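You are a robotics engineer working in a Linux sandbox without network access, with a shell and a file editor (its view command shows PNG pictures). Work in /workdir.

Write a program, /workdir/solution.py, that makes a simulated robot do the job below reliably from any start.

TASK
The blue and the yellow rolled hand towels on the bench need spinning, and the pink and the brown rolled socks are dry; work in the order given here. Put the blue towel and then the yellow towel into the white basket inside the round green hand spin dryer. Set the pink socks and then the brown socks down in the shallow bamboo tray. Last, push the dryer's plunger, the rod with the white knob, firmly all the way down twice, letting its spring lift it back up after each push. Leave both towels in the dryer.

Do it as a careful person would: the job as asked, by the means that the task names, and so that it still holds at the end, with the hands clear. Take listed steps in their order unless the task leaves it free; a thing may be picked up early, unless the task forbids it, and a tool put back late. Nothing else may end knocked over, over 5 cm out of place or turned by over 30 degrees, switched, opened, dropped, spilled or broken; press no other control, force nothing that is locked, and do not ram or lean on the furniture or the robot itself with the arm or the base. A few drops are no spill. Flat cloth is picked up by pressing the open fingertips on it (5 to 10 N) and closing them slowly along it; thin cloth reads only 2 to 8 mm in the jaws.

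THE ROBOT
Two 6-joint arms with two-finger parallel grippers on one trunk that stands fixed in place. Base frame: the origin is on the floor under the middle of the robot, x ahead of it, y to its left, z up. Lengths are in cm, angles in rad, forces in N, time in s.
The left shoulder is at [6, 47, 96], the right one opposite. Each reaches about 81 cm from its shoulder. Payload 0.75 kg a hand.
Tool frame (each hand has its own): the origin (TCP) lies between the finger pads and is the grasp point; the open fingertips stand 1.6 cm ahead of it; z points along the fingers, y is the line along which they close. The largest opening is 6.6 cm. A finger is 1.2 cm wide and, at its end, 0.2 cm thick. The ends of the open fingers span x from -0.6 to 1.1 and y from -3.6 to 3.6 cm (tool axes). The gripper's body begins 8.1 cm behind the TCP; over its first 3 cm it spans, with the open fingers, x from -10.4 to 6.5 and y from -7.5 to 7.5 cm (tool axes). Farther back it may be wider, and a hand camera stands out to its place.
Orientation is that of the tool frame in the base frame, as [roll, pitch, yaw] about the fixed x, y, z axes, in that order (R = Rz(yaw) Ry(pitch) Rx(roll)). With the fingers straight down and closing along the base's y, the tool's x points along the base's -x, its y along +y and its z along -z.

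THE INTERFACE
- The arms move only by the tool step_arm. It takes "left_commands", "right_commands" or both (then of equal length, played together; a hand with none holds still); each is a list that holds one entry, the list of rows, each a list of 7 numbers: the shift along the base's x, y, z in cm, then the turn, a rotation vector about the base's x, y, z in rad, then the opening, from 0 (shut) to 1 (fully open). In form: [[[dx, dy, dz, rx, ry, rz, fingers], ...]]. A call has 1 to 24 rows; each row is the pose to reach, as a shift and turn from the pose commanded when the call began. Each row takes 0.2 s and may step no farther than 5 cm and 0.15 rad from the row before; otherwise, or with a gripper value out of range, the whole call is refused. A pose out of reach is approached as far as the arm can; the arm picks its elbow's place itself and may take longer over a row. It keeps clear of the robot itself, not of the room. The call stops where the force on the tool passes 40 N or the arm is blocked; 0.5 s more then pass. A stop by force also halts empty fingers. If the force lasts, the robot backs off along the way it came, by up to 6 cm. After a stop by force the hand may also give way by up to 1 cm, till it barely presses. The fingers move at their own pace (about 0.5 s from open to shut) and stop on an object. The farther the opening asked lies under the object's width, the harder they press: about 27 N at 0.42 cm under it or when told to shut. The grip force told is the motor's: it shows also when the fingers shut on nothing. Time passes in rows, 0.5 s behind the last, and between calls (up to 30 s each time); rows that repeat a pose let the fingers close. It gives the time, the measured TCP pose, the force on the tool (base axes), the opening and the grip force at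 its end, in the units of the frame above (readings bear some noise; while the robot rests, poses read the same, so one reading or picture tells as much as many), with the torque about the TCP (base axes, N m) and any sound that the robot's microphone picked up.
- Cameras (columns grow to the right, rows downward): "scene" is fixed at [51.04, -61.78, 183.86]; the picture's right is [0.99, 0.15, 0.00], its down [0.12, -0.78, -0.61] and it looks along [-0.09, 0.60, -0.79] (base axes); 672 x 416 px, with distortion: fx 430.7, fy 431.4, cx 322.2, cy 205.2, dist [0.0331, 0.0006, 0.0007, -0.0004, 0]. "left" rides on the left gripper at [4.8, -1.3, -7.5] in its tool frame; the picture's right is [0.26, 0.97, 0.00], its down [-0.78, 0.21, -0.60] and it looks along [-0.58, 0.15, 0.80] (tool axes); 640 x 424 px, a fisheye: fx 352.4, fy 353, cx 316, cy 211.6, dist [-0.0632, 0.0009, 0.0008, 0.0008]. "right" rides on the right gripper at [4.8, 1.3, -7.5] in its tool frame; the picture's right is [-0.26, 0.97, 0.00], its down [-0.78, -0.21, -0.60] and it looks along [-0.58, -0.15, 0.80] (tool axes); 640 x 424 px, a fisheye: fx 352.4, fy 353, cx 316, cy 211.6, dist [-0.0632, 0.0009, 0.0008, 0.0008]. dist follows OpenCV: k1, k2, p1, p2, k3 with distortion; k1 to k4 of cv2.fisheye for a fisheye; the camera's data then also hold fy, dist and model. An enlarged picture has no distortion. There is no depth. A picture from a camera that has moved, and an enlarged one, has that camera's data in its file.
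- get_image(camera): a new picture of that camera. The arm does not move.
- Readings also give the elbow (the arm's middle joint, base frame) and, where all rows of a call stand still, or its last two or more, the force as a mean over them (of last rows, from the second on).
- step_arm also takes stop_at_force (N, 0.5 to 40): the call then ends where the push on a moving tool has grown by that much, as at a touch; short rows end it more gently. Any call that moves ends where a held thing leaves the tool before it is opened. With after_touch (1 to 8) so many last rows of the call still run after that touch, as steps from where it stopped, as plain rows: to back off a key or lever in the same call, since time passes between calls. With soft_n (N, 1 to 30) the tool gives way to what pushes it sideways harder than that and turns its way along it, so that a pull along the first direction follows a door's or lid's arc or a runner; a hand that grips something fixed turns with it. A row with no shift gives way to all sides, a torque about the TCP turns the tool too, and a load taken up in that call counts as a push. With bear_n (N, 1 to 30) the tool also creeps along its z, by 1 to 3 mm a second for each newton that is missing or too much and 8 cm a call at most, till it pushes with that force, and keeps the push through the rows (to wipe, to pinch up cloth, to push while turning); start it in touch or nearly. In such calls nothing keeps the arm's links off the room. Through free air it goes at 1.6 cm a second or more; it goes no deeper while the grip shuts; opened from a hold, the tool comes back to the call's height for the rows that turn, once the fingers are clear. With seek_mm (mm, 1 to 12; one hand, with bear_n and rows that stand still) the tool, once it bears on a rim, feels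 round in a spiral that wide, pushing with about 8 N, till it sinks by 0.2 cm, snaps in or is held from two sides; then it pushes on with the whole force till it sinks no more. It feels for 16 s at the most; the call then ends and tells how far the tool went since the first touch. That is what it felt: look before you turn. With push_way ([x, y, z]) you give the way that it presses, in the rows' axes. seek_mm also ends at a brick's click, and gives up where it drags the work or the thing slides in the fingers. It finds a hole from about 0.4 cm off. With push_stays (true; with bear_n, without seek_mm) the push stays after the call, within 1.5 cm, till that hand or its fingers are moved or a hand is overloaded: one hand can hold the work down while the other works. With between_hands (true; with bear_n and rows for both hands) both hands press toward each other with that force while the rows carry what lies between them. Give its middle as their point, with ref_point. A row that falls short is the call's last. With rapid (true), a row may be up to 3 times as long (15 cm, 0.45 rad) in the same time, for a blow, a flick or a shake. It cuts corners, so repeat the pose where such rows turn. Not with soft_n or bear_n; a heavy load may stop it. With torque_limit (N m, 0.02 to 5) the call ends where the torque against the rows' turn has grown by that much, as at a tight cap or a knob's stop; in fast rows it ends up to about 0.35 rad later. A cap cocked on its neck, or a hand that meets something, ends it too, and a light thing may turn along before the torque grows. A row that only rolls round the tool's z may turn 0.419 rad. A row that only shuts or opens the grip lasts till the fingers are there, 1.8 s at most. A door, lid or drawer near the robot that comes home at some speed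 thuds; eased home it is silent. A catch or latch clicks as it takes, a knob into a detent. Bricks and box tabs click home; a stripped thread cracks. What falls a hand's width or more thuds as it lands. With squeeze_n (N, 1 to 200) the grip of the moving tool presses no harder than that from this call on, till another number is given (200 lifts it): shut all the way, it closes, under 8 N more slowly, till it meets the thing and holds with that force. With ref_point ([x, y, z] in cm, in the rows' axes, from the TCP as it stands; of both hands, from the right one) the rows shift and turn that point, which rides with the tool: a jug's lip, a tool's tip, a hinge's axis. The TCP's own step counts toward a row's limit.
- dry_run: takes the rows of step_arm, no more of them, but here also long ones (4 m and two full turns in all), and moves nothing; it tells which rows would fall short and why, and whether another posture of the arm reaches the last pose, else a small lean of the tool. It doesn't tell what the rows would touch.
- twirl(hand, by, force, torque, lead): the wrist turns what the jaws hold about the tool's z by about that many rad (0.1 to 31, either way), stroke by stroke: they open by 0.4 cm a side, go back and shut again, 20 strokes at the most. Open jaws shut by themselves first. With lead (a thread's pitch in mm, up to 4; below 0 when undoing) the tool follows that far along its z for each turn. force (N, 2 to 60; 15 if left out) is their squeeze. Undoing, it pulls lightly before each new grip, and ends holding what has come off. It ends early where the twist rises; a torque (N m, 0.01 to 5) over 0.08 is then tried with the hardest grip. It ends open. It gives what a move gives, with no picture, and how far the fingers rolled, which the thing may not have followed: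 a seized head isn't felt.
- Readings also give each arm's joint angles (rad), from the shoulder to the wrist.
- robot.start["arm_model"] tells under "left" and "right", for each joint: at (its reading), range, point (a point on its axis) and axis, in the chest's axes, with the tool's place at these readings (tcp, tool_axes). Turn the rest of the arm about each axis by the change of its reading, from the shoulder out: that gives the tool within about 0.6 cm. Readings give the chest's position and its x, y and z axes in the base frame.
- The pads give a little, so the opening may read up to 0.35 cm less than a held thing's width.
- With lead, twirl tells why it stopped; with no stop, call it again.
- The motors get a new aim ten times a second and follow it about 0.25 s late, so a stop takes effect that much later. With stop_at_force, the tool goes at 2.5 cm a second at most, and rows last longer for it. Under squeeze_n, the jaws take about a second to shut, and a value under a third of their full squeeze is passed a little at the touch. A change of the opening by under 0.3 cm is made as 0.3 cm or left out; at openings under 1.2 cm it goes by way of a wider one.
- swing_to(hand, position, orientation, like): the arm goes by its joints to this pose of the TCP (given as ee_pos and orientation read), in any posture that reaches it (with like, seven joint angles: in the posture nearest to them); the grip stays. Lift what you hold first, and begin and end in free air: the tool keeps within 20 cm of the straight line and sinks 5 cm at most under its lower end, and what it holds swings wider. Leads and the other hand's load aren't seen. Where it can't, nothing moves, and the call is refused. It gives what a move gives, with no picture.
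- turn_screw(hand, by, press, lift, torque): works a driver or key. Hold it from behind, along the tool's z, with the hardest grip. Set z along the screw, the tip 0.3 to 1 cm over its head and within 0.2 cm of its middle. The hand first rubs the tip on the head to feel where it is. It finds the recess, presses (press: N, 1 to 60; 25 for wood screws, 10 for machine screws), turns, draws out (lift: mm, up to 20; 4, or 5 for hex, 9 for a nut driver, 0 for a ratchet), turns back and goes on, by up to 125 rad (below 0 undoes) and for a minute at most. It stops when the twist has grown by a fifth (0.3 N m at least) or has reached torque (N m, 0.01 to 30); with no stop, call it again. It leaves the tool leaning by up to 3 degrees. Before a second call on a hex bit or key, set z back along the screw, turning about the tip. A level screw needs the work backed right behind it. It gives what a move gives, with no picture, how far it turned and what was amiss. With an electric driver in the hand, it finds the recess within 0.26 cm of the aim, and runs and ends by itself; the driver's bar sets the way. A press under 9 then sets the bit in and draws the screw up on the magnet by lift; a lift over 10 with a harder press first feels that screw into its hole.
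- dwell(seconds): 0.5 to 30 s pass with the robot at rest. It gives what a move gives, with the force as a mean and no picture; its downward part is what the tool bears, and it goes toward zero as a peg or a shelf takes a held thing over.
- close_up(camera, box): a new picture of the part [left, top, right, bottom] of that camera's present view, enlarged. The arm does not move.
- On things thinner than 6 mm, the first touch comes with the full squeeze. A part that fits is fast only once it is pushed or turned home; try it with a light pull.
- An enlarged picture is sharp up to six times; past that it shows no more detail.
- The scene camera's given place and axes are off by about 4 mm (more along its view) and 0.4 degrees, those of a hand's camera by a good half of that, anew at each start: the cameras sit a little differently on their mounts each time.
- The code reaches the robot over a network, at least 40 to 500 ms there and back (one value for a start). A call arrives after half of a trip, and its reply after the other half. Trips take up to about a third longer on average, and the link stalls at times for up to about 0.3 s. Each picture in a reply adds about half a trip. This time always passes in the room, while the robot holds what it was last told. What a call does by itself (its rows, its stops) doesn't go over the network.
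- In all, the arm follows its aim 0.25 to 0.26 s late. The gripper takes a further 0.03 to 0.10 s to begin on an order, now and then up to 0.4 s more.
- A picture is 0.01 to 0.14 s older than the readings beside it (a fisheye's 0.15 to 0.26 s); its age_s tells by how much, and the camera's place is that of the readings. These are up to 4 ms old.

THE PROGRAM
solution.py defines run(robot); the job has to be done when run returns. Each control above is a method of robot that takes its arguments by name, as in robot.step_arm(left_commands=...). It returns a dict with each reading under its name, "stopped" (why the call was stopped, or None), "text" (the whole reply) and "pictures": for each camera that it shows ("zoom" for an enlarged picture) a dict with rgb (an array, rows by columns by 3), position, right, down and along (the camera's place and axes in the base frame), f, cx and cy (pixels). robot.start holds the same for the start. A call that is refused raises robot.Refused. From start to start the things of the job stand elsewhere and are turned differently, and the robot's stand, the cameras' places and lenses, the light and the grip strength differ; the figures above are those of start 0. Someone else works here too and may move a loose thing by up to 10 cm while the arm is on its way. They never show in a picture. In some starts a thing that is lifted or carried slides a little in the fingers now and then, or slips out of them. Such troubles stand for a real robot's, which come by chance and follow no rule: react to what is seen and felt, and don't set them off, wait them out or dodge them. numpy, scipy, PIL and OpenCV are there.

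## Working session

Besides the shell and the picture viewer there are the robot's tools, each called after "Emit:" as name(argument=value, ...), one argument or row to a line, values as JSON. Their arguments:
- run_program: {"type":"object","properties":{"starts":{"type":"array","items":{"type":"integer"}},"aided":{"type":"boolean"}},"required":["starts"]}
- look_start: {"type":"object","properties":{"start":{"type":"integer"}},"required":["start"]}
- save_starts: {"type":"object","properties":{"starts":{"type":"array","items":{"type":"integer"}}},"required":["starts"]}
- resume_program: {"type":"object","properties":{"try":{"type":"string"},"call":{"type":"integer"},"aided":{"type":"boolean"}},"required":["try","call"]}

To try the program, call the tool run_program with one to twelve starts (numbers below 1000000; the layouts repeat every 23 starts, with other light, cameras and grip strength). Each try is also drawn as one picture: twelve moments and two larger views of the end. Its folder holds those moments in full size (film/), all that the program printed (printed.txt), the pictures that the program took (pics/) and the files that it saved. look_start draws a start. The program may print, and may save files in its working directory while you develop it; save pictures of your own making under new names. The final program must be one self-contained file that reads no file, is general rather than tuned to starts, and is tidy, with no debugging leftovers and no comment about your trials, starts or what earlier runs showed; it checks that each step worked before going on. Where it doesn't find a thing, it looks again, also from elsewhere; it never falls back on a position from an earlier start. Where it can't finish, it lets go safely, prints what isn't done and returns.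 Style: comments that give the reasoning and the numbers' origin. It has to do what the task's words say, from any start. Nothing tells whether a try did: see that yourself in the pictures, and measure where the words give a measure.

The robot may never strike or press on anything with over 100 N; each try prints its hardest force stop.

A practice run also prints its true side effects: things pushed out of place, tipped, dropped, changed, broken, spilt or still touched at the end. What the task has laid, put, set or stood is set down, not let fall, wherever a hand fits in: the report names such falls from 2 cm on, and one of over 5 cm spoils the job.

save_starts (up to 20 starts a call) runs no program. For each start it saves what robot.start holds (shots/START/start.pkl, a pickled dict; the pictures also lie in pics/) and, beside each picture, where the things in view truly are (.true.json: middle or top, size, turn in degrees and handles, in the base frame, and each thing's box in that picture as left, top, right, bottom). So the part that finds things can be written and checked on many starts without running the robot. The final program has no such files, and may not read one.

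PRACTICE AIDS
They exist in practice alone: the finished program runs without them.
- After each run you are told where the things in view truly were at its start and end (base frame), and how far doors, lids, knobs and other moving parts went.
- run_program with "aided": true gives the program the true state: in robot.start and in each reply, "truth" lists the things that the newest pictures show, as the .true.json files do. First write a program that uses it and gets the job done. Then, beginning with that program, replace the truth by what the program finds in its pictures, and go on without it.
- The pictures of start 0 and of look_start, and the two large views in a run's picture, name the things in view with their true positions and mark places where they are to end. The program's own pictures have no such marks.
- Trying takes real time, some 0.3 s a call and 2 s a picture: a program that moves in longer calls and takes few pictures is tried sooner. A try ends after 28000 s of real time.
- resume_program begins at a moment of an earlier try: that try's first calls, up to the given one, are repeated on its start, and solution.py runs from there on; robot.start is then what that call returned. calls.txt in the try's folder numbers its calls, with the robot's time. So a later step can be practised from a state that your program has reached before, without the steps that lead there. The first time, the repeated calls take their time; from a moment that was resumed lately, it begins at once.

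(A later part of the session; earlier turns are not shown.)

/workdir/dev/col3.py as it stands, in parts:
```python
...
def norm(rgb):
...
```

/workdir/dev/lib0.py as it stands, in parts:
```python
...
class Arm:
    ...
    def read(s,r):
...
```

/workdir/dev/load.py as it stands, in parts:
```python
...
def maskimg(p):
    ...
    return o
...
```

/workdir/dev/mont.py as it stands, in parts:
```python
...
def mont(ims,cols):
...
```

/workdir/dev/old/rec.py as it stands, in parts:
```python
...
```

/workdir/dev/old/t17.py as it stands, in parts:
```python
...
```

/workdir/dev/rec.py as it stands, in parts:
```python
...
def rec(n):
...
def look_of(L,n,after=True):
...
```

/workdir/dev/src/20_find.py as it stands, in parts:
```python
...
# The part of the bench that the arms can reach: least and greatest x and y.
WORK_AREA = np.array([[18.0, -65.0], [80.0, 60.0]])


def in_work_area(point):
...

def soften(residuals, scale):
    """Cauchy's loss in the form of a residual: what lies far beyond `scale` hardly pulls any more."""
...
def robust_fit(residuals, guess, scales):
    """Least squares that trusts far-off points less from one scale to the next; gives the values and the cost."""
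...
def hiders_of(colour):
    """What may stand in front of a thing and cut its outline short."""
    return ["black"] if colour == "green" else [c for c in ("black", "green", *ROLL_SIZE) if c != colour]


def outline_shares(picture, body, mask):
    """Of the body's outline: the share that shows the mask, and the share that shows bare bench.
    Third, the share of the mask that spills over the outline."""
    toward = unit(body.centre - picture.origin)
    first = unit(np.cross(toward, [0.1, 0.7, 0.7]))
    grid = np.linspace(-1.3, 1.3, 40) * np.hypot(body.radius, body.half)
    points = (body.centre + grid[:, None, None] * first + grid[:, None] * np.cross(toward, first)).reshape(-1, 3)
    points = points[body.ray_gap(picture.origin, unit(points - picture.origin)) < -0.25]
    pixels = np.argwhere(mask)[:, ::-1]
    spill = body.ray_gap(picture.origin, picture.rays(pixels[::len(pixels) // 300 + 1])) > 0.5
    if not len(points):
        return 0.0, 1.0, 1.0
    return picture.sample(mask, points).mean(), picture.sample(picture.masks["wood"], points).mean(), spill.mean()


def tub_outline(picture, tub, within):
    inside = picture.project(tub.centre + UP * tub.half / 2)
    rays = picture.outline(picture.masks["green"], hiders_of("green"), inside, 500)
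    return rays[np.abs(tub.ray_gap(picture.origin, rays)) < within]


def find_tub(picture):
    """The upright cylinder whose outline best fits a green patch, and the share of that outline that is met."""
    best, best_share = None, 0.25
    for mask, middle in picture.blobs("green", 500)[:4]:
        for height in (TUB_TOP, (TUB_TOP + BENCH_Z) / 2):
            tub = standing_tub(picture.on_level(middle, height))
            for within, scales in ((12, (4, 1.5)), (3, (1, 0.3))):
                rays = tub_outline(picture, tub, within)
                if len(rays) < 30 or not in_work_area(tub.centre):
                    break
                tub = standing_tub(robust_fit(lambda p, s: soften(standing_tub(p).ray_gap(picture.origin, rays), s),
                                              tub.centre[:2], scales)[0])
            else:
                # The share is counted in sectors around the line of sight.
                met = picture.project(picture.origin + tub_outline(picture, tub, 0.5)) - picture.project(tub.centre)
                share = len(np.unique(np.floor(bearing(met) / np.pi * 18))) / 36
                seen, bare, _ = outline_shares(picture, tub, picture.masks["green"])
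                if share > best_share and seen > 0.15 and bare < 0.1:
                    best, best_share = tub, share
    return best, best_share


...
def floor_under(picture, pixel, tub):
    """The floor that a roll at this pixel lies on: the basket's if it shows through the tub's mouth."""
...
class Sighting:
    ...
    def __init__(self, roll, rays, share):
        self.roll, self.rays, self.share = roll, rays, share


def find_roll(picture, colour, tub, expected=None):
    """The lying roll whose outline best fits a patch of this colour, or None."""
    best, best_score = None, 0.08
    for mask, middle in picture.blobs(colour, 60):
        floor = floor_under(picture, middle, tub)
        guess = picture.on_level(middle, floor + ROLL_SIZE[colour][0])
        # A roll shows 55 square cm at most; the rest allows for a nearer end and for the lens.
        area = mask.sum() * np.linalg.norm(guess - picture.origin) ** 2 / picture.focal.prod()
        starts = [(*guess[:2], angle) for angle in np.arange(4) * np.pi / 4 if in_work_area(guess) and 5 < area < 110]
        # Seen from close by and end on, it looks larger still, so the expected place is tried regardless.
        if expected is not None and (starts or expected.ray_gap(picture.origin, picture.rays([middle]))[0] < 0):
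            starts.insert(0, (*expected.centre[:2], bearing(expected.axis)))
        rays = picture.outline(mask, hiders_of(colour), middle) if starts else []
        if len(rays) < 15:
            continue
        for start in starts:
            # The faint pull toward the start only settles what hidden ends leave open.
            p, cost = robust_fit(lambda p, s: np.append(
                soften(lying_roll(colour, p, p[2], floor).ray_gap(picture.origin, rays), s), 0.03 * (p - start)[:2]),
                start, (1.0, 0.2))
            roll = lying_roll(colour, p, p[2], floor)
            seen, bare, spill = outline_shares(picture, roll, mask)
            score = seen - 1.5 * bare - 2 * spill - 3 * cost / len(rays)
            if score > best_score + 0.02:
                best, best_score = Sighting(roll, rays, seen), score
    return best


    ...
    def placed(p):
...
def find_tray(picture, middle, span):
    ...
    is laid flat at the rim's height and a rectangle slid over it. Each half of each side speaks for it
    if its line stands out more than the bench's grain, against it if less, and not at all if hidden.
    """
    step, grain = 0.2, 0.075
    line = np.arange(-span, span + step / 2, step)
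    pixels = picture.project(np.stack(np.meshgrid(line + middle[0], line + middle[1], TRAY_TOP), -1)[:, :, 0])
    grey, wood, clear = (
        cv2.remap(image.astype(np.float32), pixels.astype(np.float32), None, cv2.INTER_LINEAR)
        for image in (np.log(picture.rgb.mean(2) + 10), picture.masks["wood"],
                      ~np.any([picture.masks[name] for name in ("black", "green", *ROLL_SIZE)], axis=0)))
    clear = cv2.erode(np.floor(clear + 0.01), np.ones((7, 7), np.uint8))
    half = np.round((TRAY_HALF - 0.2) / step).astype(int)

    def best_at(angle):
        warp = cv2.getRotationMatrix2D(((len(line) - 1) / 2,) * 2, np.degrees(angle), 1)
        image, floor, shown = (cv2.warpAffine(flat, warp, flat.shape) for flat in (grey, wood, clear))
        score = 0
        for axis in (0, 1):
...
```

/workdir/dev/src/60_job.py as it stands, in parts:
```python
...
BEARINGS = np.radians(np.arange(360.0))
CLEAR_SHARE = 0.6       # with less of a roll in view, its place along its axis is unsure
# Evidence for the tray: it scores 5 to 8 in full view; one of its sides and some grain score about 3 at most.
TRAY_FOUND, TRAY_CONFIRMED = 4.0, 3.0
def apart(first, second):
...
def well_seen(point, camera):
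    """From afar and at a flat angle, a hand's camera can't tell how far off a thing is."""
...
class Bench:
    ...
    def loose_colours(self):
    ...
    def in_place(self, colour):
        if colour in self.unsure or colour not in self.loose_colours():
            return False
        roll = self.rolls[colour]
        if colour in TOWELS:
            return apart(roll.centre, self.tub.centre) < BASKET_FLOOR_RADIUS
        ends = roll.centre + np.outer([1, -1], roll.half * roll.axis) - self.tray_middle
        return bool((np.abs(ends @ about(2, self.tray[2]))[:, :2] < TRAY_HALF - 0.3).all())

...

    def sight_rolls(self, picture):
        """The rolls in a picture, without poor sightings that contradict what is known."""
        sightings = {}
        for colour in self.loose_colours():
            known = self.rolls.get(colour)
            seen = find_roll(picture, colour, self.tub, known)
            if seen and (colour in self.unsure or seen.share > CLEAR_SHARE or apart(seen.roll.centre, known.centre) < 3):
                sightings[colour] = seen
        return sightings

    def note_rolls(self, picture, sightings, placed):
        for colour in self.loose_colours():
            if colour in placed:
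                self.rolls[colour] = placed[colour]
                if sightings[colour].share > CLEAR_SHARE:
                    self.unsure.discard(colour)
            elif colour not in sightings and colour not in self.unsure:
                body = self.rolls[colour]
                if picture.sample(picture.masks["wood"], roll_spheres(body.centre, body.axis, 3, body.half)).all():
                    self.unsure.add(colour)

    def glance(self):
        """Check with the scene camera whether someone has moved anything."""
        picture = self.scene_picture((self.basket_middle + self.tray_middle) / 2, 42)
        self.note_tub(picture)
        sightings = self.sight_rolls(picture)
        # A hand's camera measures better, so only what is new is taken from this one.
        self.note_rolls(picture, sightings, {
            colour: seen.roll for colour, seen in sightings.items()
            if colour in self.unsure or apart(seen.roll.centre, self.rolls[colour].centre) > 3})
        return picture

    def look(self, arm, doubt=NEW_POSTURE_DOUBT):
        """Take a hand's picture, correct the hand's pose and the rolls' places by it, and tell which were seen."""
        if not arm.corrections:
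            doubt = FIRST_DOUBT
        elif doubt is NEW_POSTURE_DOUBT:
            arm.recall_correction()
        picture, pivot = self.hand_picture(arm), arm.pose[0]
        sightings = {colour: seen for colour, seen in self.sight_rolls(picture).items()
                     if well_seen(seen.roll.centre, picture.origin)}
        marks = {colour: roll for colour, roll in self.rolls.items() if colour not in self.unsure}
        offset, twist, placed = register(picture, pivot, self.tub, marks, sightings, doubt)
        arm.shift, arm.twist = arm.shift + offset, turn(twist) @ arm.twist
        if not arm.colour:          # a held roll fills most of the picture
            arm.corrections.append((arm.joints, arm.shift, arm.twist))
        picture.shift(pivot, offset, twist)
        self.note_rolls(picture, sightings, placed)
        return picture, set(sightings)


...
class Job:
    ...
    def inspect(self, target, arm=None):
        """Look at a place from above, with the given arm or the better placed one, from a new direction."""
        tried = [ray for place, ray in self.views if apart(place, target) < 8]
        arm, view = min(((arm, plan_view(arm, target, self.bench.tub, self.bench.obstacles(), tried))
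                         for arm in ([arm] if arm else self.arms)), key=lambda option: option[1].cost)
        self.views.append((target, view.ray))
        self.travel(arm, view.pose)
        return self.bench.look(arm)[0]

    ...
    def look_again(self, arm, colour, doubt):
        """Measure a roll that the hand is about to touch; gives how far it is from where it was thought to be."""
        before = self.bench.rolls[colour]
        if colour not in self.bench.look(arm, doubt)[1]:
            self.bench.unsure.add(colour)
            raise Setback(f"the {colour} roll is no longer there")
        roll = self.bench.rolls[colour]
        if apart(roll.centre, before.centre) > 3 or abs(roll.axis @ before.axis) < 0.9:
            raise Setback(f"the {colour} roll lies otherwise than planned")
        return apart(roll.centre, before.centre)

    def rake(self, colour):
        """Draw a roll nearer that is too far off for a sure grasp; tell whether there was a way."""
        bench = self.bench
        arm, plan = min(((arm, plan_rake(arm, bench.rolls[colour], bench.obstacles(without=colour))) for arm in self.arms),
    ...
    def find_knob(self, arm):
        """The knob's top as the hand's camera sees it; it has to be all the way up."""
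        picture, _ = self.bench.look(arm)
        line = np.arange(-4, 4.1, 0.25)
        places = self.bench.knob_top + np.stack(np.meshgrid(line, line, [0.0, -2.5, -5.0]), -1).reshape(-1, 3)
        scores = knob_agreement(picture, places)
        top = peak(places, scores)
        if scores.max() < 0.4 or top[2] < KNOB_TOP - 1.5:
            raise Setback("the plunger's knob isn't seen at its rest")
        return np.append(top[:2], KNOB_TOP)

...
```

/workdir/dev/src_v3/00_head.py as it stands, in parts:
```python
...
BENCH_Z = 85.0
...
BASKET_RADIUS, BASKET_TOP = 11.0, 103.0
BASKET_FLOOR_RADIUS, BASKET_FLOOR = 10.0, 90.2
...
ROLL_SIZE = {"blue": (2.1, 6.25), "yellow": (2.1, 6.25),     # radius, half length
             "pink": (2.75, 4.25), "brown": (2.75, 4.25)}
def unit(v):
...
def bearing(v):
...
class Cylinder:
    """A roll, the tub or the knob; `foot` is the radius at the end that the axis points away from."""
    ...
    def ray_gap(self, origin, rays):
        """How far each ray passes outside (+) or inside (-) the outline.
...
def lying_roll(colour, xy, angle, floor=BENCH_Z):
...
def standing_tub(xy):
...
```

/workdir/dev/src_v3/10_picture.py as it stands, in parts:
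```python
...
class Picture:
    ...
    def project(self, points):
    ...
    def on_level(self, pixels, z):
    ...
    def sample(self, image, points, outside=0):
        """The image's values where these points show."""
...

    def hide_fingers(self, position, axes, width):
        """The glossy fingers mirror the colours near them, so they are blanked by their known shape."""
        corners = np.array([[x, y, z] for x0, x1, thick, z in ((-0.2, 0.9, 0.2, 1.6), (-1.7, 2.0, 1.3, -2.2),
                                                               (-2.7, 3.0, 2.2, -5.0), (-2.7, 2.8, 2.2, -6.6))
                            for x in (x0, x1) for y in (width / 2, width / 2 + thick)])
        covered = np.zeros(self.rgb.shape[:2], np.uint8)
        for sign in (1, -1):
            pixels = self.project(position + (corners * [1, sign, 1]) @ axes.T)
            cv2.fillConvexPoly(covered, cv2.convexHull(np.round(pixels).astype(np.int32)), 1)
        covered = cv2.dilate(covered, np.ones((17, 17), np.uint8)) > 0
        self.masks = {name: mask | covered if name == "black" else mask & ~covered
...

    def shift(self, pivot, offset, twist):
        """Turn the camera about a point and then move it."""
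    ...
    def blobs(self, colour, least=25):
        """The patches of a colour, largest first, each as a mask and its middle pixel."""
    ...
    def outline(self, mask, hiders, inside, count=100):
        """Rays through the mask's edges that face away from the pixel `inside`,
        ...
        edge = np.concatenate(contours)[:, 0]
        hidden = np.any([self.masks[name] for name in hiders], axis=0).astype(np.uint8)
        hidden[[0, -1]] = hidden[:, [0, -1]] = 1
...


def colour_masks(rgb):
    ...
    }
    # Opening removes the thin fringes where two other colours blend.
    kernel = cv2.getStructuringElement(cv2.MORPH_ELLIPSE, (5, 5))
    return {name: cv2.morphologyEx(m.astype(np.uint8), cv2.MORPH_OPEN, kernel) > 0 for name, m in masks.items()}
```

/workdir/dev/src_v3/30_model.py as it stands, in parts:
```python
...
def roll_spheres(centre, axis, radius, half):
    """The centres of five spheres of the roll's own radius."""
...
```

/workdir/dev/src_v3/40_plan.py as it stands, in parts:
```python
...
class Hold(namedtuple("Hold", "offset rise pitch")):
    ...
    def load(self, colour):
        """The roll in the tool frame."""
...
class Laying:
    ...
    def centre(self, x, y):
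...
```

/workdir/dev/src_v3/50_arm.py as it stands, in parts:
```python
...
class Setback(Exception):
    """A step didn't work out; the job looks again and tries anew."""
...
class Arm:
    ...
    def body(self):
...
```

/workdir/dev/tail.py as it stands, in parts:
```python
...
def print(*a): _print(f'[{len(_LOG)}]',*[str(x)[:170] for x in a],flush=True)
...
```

View /workdir/dev/a.png

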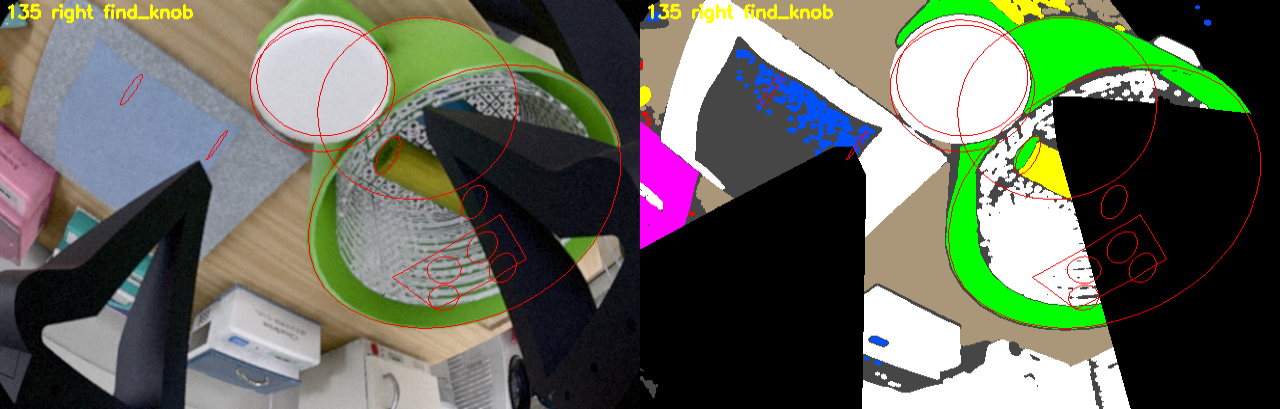

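```bash
cd /workdir/dev; cat > t26.py <<'E'
from rec import *
T0,L,N=rec(sys.argv[1]); colour=sys.argv[2]
for n in map(int,sys.argv[3:]):
    picture,s=look_of(L,n,False); tub=standing_tub(s['tub']); expected=Cylinder(*s['rolls'][colour],*ROLL_SIZE[colour])
    print(n,'expected',expected.centre,np.degrees(bearing(expected.axis)),'cam',picture.origin)
    for mask, middle in picture.blobs(colour, 60):
        floor = floor_under(picture, middle, tub)
        guess = picture.on_level(middle, floor + ROLL_SIZE[colour][0])
        area = mask.sum() * np.linalg.norm(guess - picture.origin) ** 2 / picture.focal.prod()
        starts = [(*guess[:2], angle) for angle in np.arange(4) * np.pi / 4 if in_work_area(guess) and 5 < area < 110]
        if expected is not None and (starts or expected.ray_gap(picture.origin, picture.rays([middle]))[0] < 0):
            starts.insert(0, (*expected.centre[:2], bearing(expected.axis)))
        rays = picture.outline(mask, hiders_of(colour), middle) if starts else []
        print('  blob',mask.sum(),'area',round(area),'rays',len(rays))
        if len(rays) < 15: continue
        for start in starts:
            p, cost = robust_fit(lambda p, s: np.append(soften(lying_roll(colour, p, p[2], floor).ray_gap(picture.origin, rays), s), 0.03 * (p - start)[:2]), start, (1.0, 0.2))
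            roll = lying_roll(colour, p, p[2], floor)
            sh = outline_shares(picture, roll, mask)
            print('     ',p,np.array(sh),round(3*cost/len(rays),2))
E
python3 t26.py 14_30 yellow 29 35 37 45; python3 t26.py 14_21 yellow 30 32 34 36 38
```

```text
29 expected [57.36  3.9  87.1 ] -7.523980926226882 cam [41.42  4.06 96.45]
  blob 11934 area 28 rays 84
      [55.    5.92 -0.05] [0.59 0.   0.  ] 0.03
      [55.    5.92 -0.05] [0.59 0.   0.  ] 0.03
      [55.8   6.11  1.88] [0.35 0.53 0.22] 0.17
      [55.8   6.11  1.88] [0.35 0.53 0.22] 0.17
      [55.96  6.2   1.94] [0.36 0.52 0.23] 0.17
35 expected [57.13  3.95 87.1 ] -8.069360008063134 cam [40.9   4.57 95.55]
  blob 9537 area 23 rays 97
      [54.62  4.88 -0.1 ] [0.44 0.05 0.  ] 0.06
      [54.62  4.88 -0.1 ] [0.44 0.05 0.  ] 0.06
      [55.78  4.81  1.34] [0.33 0.57 0.12] 0.13
      [55.78  4.81  1.34] [0.33 0.57 0.12] 0.13
      [55.78  4.81  1.34] [0.33 0.57 0.12] 0.13
  blob 613 area 1 rays 88
      [44.65  1.54 -2.35] [0.   0.01 0.  ] 0.01
  blob 606 area 1 rays 61
      [59.73  7.23  0.15] [0.   0.51 0.25] 0.05
  blob 157 area 52 rays 0
  blob 138 area 0 rays 0
37 expected [56.98  4.24 87.1 ] -8.01771776580634 cam [44.34  4.71 92.21]
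  blob 13309 area 20 rays 87
      [55.85  4.64 -0.15] [0.33 0.18 0.  ] 0.09
      [55.85  4.64 -0.15] [0.33 0.18 0.  ] 0.09
      [57.41  4.51  1.45] [0.32 0.47 0.08] 0.14
      [57.41  4.51  1.45] [0.32 0.47 0.08] 0.14
      [57.41  4.51  1.45] [0.32 0.47 0.08] 0.14
  blob 1354 area 1 rays 75
      [60.86  3.13 -0.2 ] [0.01 0.19 0.33] 0.11
  blob 731 area 0 rays 52
      [59.97  3.48 -0.14] [0.01 0.18 0.1 ] 0.06
  blob 489 area 0 rays 60
      [59.32  6.78  0.18] [0.   0.42 0.01] 0.02
  blob 377 area 0 rays 67
      [58.99  7.27  0.49] [0.   0.35 0.  ] 0.03
  blob 181 area 0 rays 34
      [58.35  6.38  0.16] [0.   0.41 0.  ] 0.01
  blob 170 area 35677 rays 0
45 expected [57.22  4.21 87.1 ] -8.407987416025744 cam [44.44  4.46 92.96]
  blob 15667 area 23 rays 84
      [56.61  4.38 -0.14] [0.46 0.1  0.  ] 0.06
      [56.61  4.38 -0.14] [0.46 0.1  0.  ] 0.06
      [56.53  4.5   1.23] [0.34 0.53 0.09] 0.13
      [56.53  4.5   1.23] [0.34 0.53 0.09] 0.13
      [56.53  4.5   1.23] [0.34 0.53 0.09] 0.13
  blob 948 area 1 rays 53
      [55.92  4.58  1.3 ] [0.   0.56 0.08] 0.04
  blob 488 area 0 rays 59
      [55.43  4.02  1.68] [0.   0.53 0.  ] 0.01
  blob 165 area 45507 rays 0
  blob 103 area 0 rays 15
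      [53.91  1.49 -0.6 ] [0.   0.21 0.  ] 0.0
30 expected [59.63 17.04 87.1 ] 17.76446650261741 cam [ 48.23  14.01 100.69]
  blob 15298 area 39 rays 87
      [59.3  17.83  0.28] [0.82 0.02 0.  ] 0.02
      [59.3  17.83  0.28] [0.82 0.02 0.  ] 0.02
      [59.3  17.83  0.28] [0.82 0.02 0.  ] 0.02
      [59.04 19.32  3.09] [0.55 0.44 0.24] 0.16
      [59.3  17.83  3.42] [0.82 0.02 0.  ] 0.02
32 expected [59.52 17.4  87.1 ] 16.20180317378675 cam [50.35 13.91 96.02]
  blob 26601 area 33 rays 96
      [60.61 17.9   0.27] [0.92 0.02 0.  ] 0.04
      [59.04 17.42  0.28] [0.72 0.02 0.  ] 0.05
      [59.04 17.42  0.28] [0.72 0.02 0.  ] 0.05
      [58.38 17.49  2.68] [0.45 0.49 0.2 ] 0.16
      [58.38 17.49  2.68] [0.45 0.49 0.2 ] 0.16
34 expected [60.47 17.79 87.1 ] 15.65564144866943 cam [50.8  14.28 94.85]
  blob 27998 area 31 rays 89
      [61.79 18.58  0.28] [0.98 0.   0.01] 0.05
      [61.79 18.58  0.28] [0.98 0.   0.01] 0.05
      [61.79 18.58  0.28] [0.98 0.   0.01] 0.05
      [59.03 17.97  2.59] [0.4  0.5  0.22] 0.17
      [59.03 17.97  2.59] [0.4  0.5  0.22] 0.17
  blob 1021 area 1 rays 68
      [60.72 21.23  0.6 ] [0.   0.39 0.11] 0.04
  blob 438 area 0 rays 51
      [59.99 21.67  0.68] [0.   0.43 0.  ] 0.01
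  blob 60 area 0 rays 30
      [60.49 17.74  0.37] [0.   0.06 0.  ] 0.01
36 expected [60.96 18.25 87.1 ] 16.0927258691551 cam [50.74 14.58 95.26]
  blob 28837 area 34 rays 87
      [60.3  17.93  0.27] [0.75 0.   0.  ] 0.01
      [60.3  17.93  0.27] [0.75 0.   0.  ] 0.01
      [60.3  17.93  0.27] [0.75 0.   0.  ] 0.01
      [59.21 18.1   2.52] [0.4  0.52 0.25] 0.18
      [59.21 18.1   2.52] [0.4  0.52 0.25] 0.18
38 expected [60.35 18.   87.1 ] 15.707697615400303 cam [50.54 14.45 95.91]
  blob 26934 area 34 rays 95
      [59.63 17.56  0.27] [0.69 0.   0.  ] 0.01
      [59.63 17.56  0.27] [0.69 0.   0.  ] 0.01
      [59.63 17.56  0.27] [0.69 0.   0.  ] 0.01
      [59.38 18.24  2.59] [0.41 0.53 0.29] 0.18
      [59.38 18.23  2.59] [0.41 0.53 0.29] 0.18
```

```bash
cd /workdir/dev; R="13_0 13_10 13_17 14_21 14_24 14_25 14_30 14_35"; R2="13_11 13_13 13_16 14_22 14_26 14_29 14_32 12_20"; (timeout 570 python3 t17.py o_oldA.pkl $R & timeout 570 python3 t17.py o_oldB.pkl $R2; wait); ls -la o_old*
```

```text
-rw-r--r-- 1 agent agent 36499 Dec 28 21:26 o_old.pkl
-rw-r--r-- 1 agent agent 60167 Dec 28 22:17 o_oldA.pkl
-rw-r--r-- 1 agent agent 50464 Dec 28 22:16 o_oldB.pkl
```

```bash
cd /workdir/dev; python3 - <<'E'
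s=open('src/10_picture.py').read()
a=s.index("    # Opening removes the thin")
s=s[:a]+'''    # Opening removes the thin fringes where two other colours blend; closing bridges the spiral in a roll's end.
    masks = {name: morph(mask, cv2.MORPH_OPEN, 5) for name, mask in masks.items()}
    for colour in ROLL_SIZE:
        masks[colour] = morph(masks[colour], cv2.MORPH_CLOSE, 11)
        masks["wood"] &= ~masks[colour]
    return masks


def morph(mask, operation, size):
    return cv2.morphologyEx(mask.astype(np.uint8), operation, cv2.getStructuringElement(cv2.MORPH_ELLIPSE, (size, size))) > 0

'''
open('src/10_picture.py','w').write(s)
s=open('src/20_find.py').read()
a=s.index("def outline_shares("); b=s.index("def tub_outline(")
s=s[:a]+'''def outline_shares(picture, body, mask):
    """Of the body's outline: the share that shows the mask, and the share that shows bare bench.
    Third, the share of the mask that spills over the outline; fourth, the share of wood in a band around it."""
    toward = unit(body.centre - picture.origin)
    first = unit(np.cross(toward, [0.1, 0.7, 0.7]))
    grid = np.linspace(-1.4, 1.4, 44) * np.hypot(body.radius, body.half)
    points = (body.centre + grid[:, None, None] * first + grid[:, None] * np.cross(toward, first)).reshape(-1, 3)
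    gaps = body.ray_gap(picture.origin, unit(points - picture.origin))
    inside, around = points[gaps < -0.25], points[(gaps > 1) & (gaps < 3)]
    if not len(inside):
        return 0.0, 1.0, 1.0, 0.0
    pixels = np.argwhere(mask)[:, ::-1]
    spill = body.ray_gap(picture.origin, picture.rays(pixels[::len(pixels) // 300 + 1])) > 0.5
    wood = picture.masks["wood"]
    shown = picture.sample(~(picture.masks["black"] | picture.masks["green"]), around)
    return (picture.sample(mask, inside).mean(), picture.sample(wood, inside).mean(), spill.mean(),
            (picture.sample(wood, around).sum() + 1) / (shown.sum() + 1))


'''+s[b:]
s=s.replace("seen, bare, _ = outline_shares","seen, bare, _, _ = outline_shares")
s=s.replace('''            seen, bare, spill = outline_shares(picture, roll, mask)
            score = seen - 1.5 * bare - 2 * spill - 3 * cost / len(rays)
''','''            seen, bare, spill, wood_around = outline_shares(picture, roll, mask)
            score = seen - 1.5 * bare - 2 * spill - 3 * cost / len(rays)
            # Cloths and boxes at the back have like colours, but don't lie on bare wood.
            if floor == BENCH_Z:
                score -= 4 * max(0.3 - wood_around, 0)
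''')
open('src/20_find.py','w').write(s)
E
R="13_0 13_10 13_17 14_21 14_24 14_25 14_30 14_35"; R2="13_11 13_13 13_16 14_22 14_26 14_29 14_32 12_20"; (timeout 570 python3 t17.py o_newA.pkl $R & timeout 570 python3 t17.py o_newB.pkl $R2; wait)
cat > t18.py <<'E'
import pickle,numpy as np
L=lambda n:pickle.load(open(f'o_{n}A.pkl','rb'))+pickle.load(open(f'o_{n}B.pkl','rb'))
a,b=L('old'),L('new')
print(len(a),sum(x[4] is not None for x in a),sum(x[4] is not None for x in b))
f=lambda x:'-' if x[4] is None else f'{x[4]:.2f}/{x[5]:.1f}'
for x,y in zip(a,b):
    if (x[4] is None)!=(y[4] is None) or (x[4] and (abs(x[5]-y[5])>.7 or y[5]>3 and y[4]>.45)): print(*x[:4],f(x),f(y))
E
python3 t18.py
```

```text
2708 1618 1594
13_0 7 pink right 0.64/4.7 -
13_0 9 pink right 0.57/5.3 -
13_0 9 brown right 0.33/0.9 -
13_0 15 pink right 0.56/22.1 0.57/22.1
13_0 37 brown left 0.64/1.2 -
13_0 45 brown right 0.66/1.5 -
13_0 47 pink right 0.99/3.2 0.99/3.1
13_0 47 brown right 0.70/2.2 -
13_0 55 brown right 0.67/1.5 -
13_0 57 brown right 0.55/4.2 -
13_0 67 brown right 0.56/1.5 -
13_0 77 brown right 0.63/1.9 -
13_0 85 brown right 0.70/1.6 -
13_0 87 pink right 0.97/3.7 0.85/3.9
13_0 87 brown right 0.41/1.0 -
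13_0 93 pink right 0.33/23.9 -
13_0 109 brown left 0.51/1.9 0.47/2.7
13_0 153 blue right 0.39/4.9 0.52/0.7
13_0 153 yellow right 0.47/1.2 0.45/0.1
13_0 173 yellow right 0.65/4.8 0.64/4.8
13_10 87 yellow scene 0.87/2.4 0.83/0.6
13_10 88 blue scene 0.21/0.5 -
13_10 107 yellow scene 0.88/2.5 0.83/0.5
13_10 116 yellow scene 0.87/2.4 0.84/0.5
13_17 5 brown left 0.18/1.3 -
13_17 47 pink right 0.60/22.6 0.60/22.6
13_17 87 pink right 0.68/6.1 0.81/6.1
13_17 100 blue right 0.71/2.8 0.69/3.2
13_17 124 blue scene 0.77/2.5 0.77/0.2
13_17 143 blue scene 0.80/0.4 0.79/2.3
13_17 157 blue right 0.72/4.5 0.69/1.9
14_21 10 pink left 0.41/0.5 -
14_21 12 pink left 0.40/0.3 -
14_21 30 yellow left 0.94/1.3 0.83/0.4
14_21 34 yellow left 0.97/2.6 0.93/1.6
14_21 74 yellow scene 0.76/3.9 0.75/3.9
14_21 82 yellow scene 0.77/3.9 0.76/3.9
14_21 83 yellow scene 0.77/3.9 0.76/3.9
14_21 84 yellow scene 0.76/3.8 0.76/3.8
14_21 94 yellow scene 0.77/3.8 0.76/3.8
14_21 101 brown left 0.68/0.2 0.74/1.5
14_21 102 yellow scene 0.76/3.9 0.75/3.9
14_21 103 yellow scene 0.76/3.9 0.76/3.9
14_21 125 yellow left 0.50/3.4 0.49/0.2
14_21 126 blue scene 0.53/0.9 0.55/2.9
14_24 38 pink left 0.49/0.2 0.56/1.3
14_24 54 pink right 0.77/22.5 -
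14_24 61 pink right 0.87/33.7 0.88/33.6
14_24 103 pink left 0.47/3.3 0.48/3.3
14_24 138 yellow scene 0.64/2.7 0.59/0.3
14_25 9 blue right 0.75/3.2 0.75/3.1
14_25 15 yellow scene 1.00/3.0 1.00/3.0
14_25 23 blue right 0.86/3.5 0.86/3.4
14_25 24 yellow scene 1.00/3.0 1.00/3.0
14_25 25 yellow scene 1.00/3.0 1.00/3.0
14_25 46 yellow right 0.74/3.2 0.75/3.2
14_25 48 yellow right 0.77/3.4 0.79/3.4
14_25 54 blue right 0.55/3.5 0.55/3.5
14_25 61 blue right 1.00/3.4 1.00/3.4
14_25 61 yellow right 0.96/3.3 0.97/3.3
14_25 100 brown left 0.89/3.0 0.91/1.8
14_25 115 blue right 0.55/6.0 0.54/6.0
14_30 5 pink right 0.83/31.6 -
14_30 37 yellow left - 0.88/2.3
14_30 43 yellow left 0.56/0.2 0.96/1.4
14_30 45 yellow left 0.50/0.1 0.79/1.0
14_30 108 pink left 0.54/3.7 0.53/3.7
14_30 149 blue scene 0.33/6.1 0.29/0.8
14_35 92 yellow scene 0.24/0.3 0.27/2.9
14_35 135 blue right 0.58/28.4 -
14_35 146 blue right 0.77/3.7 0.79/3.9
14_35 146 yellow right - 0.29/13.6
14_35 157 blue right 0.74/5.3 0.75/5.3
14_35 158 yellow scene 0.49/4.0 0.51/4.0
13_11 9 yellow left 1.00/3.4 1.00/3.3
13_13 15 brown left 0.18/5.5 -
13_13 27 yellow right 0.99/3.3 0.99/3.3
13_13 41 blue scene 0.59/2.3 0.56/1.0
13_13 42 blue scene 0.55/1.0 0.59/2.1
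13_13 52 blue scene 0.58/1.1 0.60/2.0
13_13 53 brown left 0.49/1.8 -
13_13 61 brown right 0.23/1.1 -
13_13 69 pink right 0.66/23.5 0.66/23.5
13_13 99 blue scene 0.52/0.8 0.53/2.8
13_13 110 pink scene - 0.11/0.9
13_16 15 pink right 0.53/26.0 0.52/26.0
13_16 26 pink right 0.81/28.2 0.81/28.2
13_16 31 brown left - 0.11/0.4
13_16 41 brown left 0.30/3.5 0.18/1.9
13_16 49 brown right 0.94/1.4 0.51/5.8
13_16 57 pink right 0.61/7.6 0.64/6.6
13_16 123 yellow right 0.76/4.5 0.76/4.5
13_16 134 blue right 0.53/25.9 0.41/2.6
14_22 7 brown left 0.39/0.7 -
14_22 8 brown left 0.38/0.7 -
14_22 48 brown left 0.18/0.6 -
14_22 64 pink right 0.76/23.7 0.73/21.9
14_29 7 brown right 0.86/0.5 -
14_29 9 brown right 0.64/0.3 -
14_29 37 brown left 0.63/2.8 -
14_29 99 brown left 0.77/0.6 0.88/1.7
14_29 104 blue right 0.23/3.1 -
14_29 124 yellow right - 0.20/4.0
14_32 15 pink right 0.49/22.6 0.49/22.6
14_32 69 brown left 1.00/3.3 1.00/3.3
14_32 107 yellow right 0.76/4.1 0.77/4.1
14_32 118 blue scene 0.27/1.9 0.40/0.1
12_20 26 yellow right 0.98/1.7 0.98/0.9
12_20 51 pink right 0.16/3.6 -
12_20 75 yellow scene - 0.11/0.9
12_20 76 yellow scene - 0.11/0.9
```

```bash
cd /workdir/dev; cat > t27.py <<'E'
# t27.py run:n:colour ... : picture + mask with the found roll drawn
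from rec import *
ims=[]; cache={}
def draw(im,p,c,col):
    a=unit(np.cross(c.axis,[.1,.2,.9])); b=np.cross(c.axis,a); t=np.linspace(0,2*np.pi,40)[:,None]
    for s,r in ((1,c.radius),(-1,c.foot)):
        cv2.polylines(im,[p.project(c.centre+s*c.half*c.axis+r*(np.cos(t)*a+np.sin(t)*b)).round().astype(np.int32)],True,col,2)
for x in sys.argv[1:]:
    run,n,c=x.split(':'); n=int(n)
    if run not in cache: cache={run:rec(run)}
    T0,L,N=cache[run]; p,s=look_of(L,n); s0=L[n-1]['state']
    ex=Cylinder(*s0['rolls'][c],*ROLL_SIZE[c]); r=find_roll(p,c,standing_tub(s['tub']),ex)
    for im in (p.rgb[...,::-1].copy(),maskimg(p)):
        draw(im,p,ex,(255,255,0))
        if r: draw(im,p,r.roll,(0,0,255))
        cv2.putText(im,x,(5,22),0,.8,(0,255,255),2); ims.append(im)
    print(x,ex.centre,r and (r.roll.centre,r.share,well_seen(r.roll.centre,p.origin)))
cv2.imwrite('a.png',mont(ims,4,420))
E
python3 t27.py 13_0:15:pink 13_17:47:pink 14_24:61:pink 13_16:26:pink 14_29:7:brown 13_16:49:brown 14_21:101:brown 14_35:146:yellow
```

```text
13_0:15:pink [52.64 23.72 87.75] (array([63.47, 50.82, 87.75]), np.float64(0.5684754521963824), np.False_)
13_17:47:pink [57.88 25.33 87.75] (array([65.1 , 56.88, 87.75]), np.float64(0.603988603988604), np.False_)
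14_24:61:pink [48.89 21.03 87.75] (array([65.5 , 57.67, 87.75]), np.float64(0.875), np.False_)
13_16:26:pink [51.91 29.26 87.75] (array([72.45, 51.6 , 87.75]), np.float64(0.8130841121495327), np.False_)
14_29:7:brown [32.79 34.32 87.75] None
13_16:49:brown [47.59 37.87 87.75] (array([47.15, 33.68, 87.75]), np.float64(0.5134474327628362), np.False_)
14_21:101:brown [47.24 35.28 88.15] (array([46.59, 35.85, 87.75]), np.float64(0.7368421052631579), np.True_)
14_35:146:yellow [ 43.59 -17.13  92.3 ] (array([ 37.04, -35.81,  87.1 ]), np.float64(0.2874015748031496), np.True_)
```

View /workdir/dev/a.png

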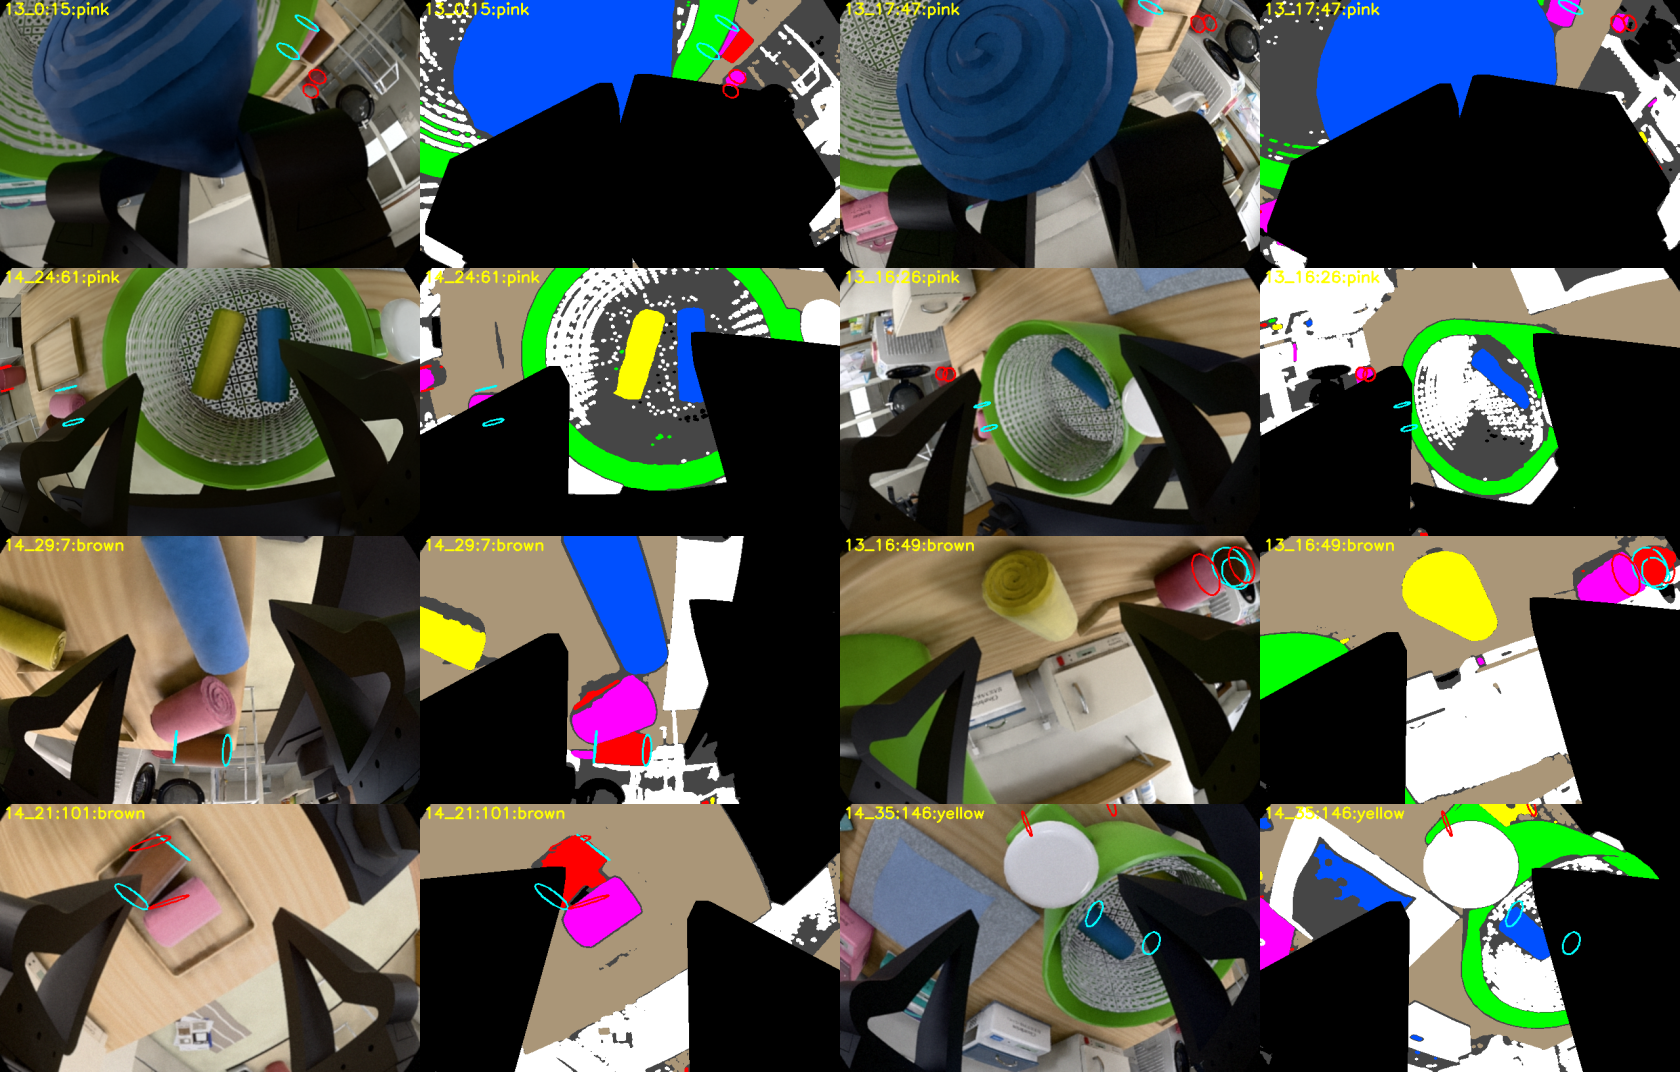

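```bash
cd /workdir/dev; python3 - <<'E'
s=open('src/10_picture.py').read()
a=s.index("    # Opening removes the thin")
s=s[:a]+'''    # Opening removes the thin fringes where two other colours blend.
    masks = {name: morph(mask, cv2.MORPH_OPEN, 5) for name, mask in masks.items()}
    # Closing bridges the shaded spiral in the yellow towel's end, which has the colour of wood.
    masks["yellow"] = morph(masks["yellow"], cv2.MORPH_CLOSE, 11)
    masks["wood"] &= ~masks["yellow"]
    return masks


def morph(mask, operation, size):
    kernel = cv2.getStructuringElement(cv2.MORPH_ELLIPSE, (size, size))
    return cv2.morphologyEx(mask.astype(np.uint8), operation, kernel) > 0

'''
s=s.replace('''    def hide_fingers(''','''    def any_of(self, names):
        return np.any([self.masks[name] for name in names], axis=0)

    def hide_fingers(''')
s=s.replace("hidden = np.any([self.masks[name] for name in hiders], axis=0).astype(np.uint8)","hidden = self.any_of(hiders).astype(np.uint8)")
open('src/10_picture.py','w').write(s)
s=open('src/20_find.py').read()
s=s.replace('''picture.sample(~(picture.masks["black"] | picture.masks["green"]), around)''','''picture.sample(~picture.any_of(STANDING_OUT), around)''')
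s=s.replace('''        for image in (np.log(picture.rgb.mean(2) + 10), picture.masks["wood"],
                      ~np.any([picture.masks[name] for name in ("black", "green", *ROLL_SIZE)], axis=0)))''','''        for image in (np.log(picture.rgb.mean(2) + 10), picture.masks["wood"], ~picture.any_of(STANDING_OUT)))''')
s=s.replace('''[c for c in ("black", "green", *ROLL_SIZE) if c != colour]''','''[other for other in STANDING_OUT if other != colour]''')
s=s.replace('''80.0, 60.0]])
''','''80.0, 60.0]])
STANDING_OUT = ("black", "green", *ROLL_SIZE)       # the colours of what may hide the bench: arms, tub and rolls
''')
s=s.replace("STANDING_OUT","HIDERS")
open('src/20_find.py','w').write(s)
s=open('src/60_job.py').read()
a=s.index("    def sight_rolls("); b=s.index("    def glance(")
s=s[:a]+'''    def sight_rolls(self, picture):
        """The rolls in a picture. One whose place is sure may have been moved by 10 cm, if it shows clearly."""
        sightings = {}
        for colour in self.loose_colours():
            known = self.rolls.get(colour)
            seen = find_roll(picture, colour, self.tub, known)
            if seen and (colour in self.unsure or apart(seen.roll.centre, known.centre) < (14 if seen.clear else 4.5)):
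                sightings[colour] = seen
        return sightings

    def note_rolls(self, picture, sightings, placed):
        """Take over the places measured in a picture, and doubt those that show bare bench."""
        for colour in self.loose_colours():
            known = self.rolls.get(colour)
            if colour in placed:
                if sightings[colour].clear:
                    self.unsure.discard(colour)
                if sightings[colour].clear or colour in self.unsure or apart(placed[colour].centre, known.centre) < 2.5:
                    self.rolls[colour] = placed[colour]
            elif colour not in sightings and colour not in self.unsure:
                if picture.sample(picture.masks["wood"], roll_spheres(known.centre, known.axis, 3, known.half)).all():
                    self.unsure.add(colour)

'''+s[b:]
s=s.replace('''CLEAR_SHARE = 0.6       # with less of a roll in view, its place along its axis is unsure
''','')
s=s.replace('''        picture.shift(pivot, offset, twist)
        self.note_rolls(picture, sightings, placed)
        return picture, set(sightings)
''','''        picture.shift(pivot, offset, twist)
        self.note_rolls(picture, sightings, placed)
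        return picture
''')
s=s.replace('''correct the hand's pose and the rolls' places by it, and tell which were seen."""''','''and correct the hand's pose and the rolls' places by it."""''')
s=s.replace("return self.bench.look(arm)[0]","return self.bench.look(arm)").replace("picture, _ = self.bench.look(arm)","picture = self.bench.look(arm)")
s=s.replace('''        if colour not in self.bench.look(arm, doubt)[1]:
            self.bench.unsure.add(colour)
            raise Setback(f"the {colour} roll is no longer there")
        roll = self.bench.rolls[colour]
        if apart(roll.centre, before.centre) > 3 or abs(roll.axis @ before.axis) < 0.9:
            raise Setback(f"the {colour} roll lies otherwise than planned")
        return apart(roll.centre, before.centre)
''','''        self.bench.look(arm, doubt)
        roll = self.bench.rolls[colour]
        if roll is before:
            self.bench.unsure.add(colour)
            raise Setback(f"the {colour} roll is no longer there")
        if apart(roll.centre, before.centre) > 3 or abs(roll.axis @ before.axis) < 0.9:
            raise Setback(f"the {colour} roll lies otherwise than planned")
        # Along its axis, a roll's place is both less well seen and of less matter.
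        moved = roll.centre - before.centre
        return np.linalg.norm(moved - 0.6 * (moved @ roll.axis) * roll.axis)
''')
s=s.replace("return apart(roll.centre, self.tub.centre) < BASKET_FLOOR_RADIUS","return apart(roll.centre, self.tub.centre) < BASKET_RADIUS + 1")
open('src/60_job.py','w').write(s)
s=open('src/20_find.py').read()
s=s.replace('''        self.roll, self.rays, self.share = roll, rays, share
''','''        self.roll, self.rays, self.share = roll, rays, share
        self.clear = share > 0.6        # with less in view, its place along its axis is unsure
''')
open('src/20_find.py','w').write(s)
E
grep -n "look(" src/60_job.py; ./build.sh dev; timeout 500 python3 t6.py 0 12 2>&1 | tail -12
```

```text
152:    def look(self, arm, doubt=NEW_POSTURE_DOUBT):
213:        return self.bench.look(arm)
304:        self.bench.look(arm, doubt)
393:                bench.look(arm)
403:        bench.look(arm)
439:        picture = self.bench.look(arm)
1657 ../solution.py
 0 tub[-.9 .1]1.0 pl0/1.57 bl[-.1 -.2]2/.9 ye[-.1 .1]1/.5 pi[-.1 .5]1/1.0 br[-.2 .0]-0/1.0 1s
 1 tub[-.4 -1.5].9 pl2/.69 bl[.1 .2]1/1.0 ye[-.5 .4]-0/1.0 pi[-.1 .6]-3/1.0 br[.2 .7]-1/1.0 1s
 2 tub[-.5 .1].7 pl2/1.62 bl[.6 -.2]-3/.9 ye[.1 .3]-0/1.0 pi[.2 .2]2/1.0 br[.6 -.2]-2/1.0 1s
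 3 tub[.6 -.3].8 pl2/.63 bl[.1 -.0]-0/1.0 ye[.1 -.2]0/1.0 pi[-.2 -.1]-1/1.0 br[-.0 -.2]2/1.0 1s
 4 tub[-.3 -.4].8 pl2/1.15 bl[.4 -.1]-2/1.0 ye[-.0  .1]-1/1.0 pi[.1 .2]0/1.0 br[.1 -.4]-3/1.0 1s
 5 tub[-.8 -.6].9 pl1/.68 bl[.2 -.0]0/1.0 ye[.0 -.1]-0/1.0 pi[.0 -.2]-1/1.0 br[-.1 .1]-3/1.0 1s
 6 tub[-.5 .9].6 pl1/1.53 bl- ye[.1 .8]-2/1.0 pi[.1 1.3]2/1.0 br[.1 .8]0/1.0 1s
 7 tub[-.5 -1.1].9 pl2/.63 bl[-.1 -.3]2/.9 ye[-.0  .1]1/1.0 pi[-.3 .3]-0/1.0 br[.2 .4]3/1.0 1s
 8 tub[.1 .2].8 pl0/.56 bl[.3 -.0]1/1.0 ye[.6 -.3]-1/1.0 pi[.0 .1]-0/1.0 br[.6 .1]0/1.0 1s
 9 tub[-.3 -2.0].8 pl0/.69 bl[-.4 .1]1/1.0 ye[-.1 -.0]1/1.0 pi[-.1 .3]-0/1.0 br[.3 .3]1/1.0 1s
10 tub[.1 .5].8 pl-1/.76 bl[.4 -.3]-1/.9 ye[-.5 1.2]0/.9 pi[.2 .2]2/1.0 br[.1 -.2]3/1.0 1s
11 tub[.3 -1.1].9 pl0/.70 bl[-.5 .2]-0/1.0 ye[-.2 .5]0/1.0 pi[-.4 .2]1/1.0 br[-.1 .3]2/1.0 1s
```

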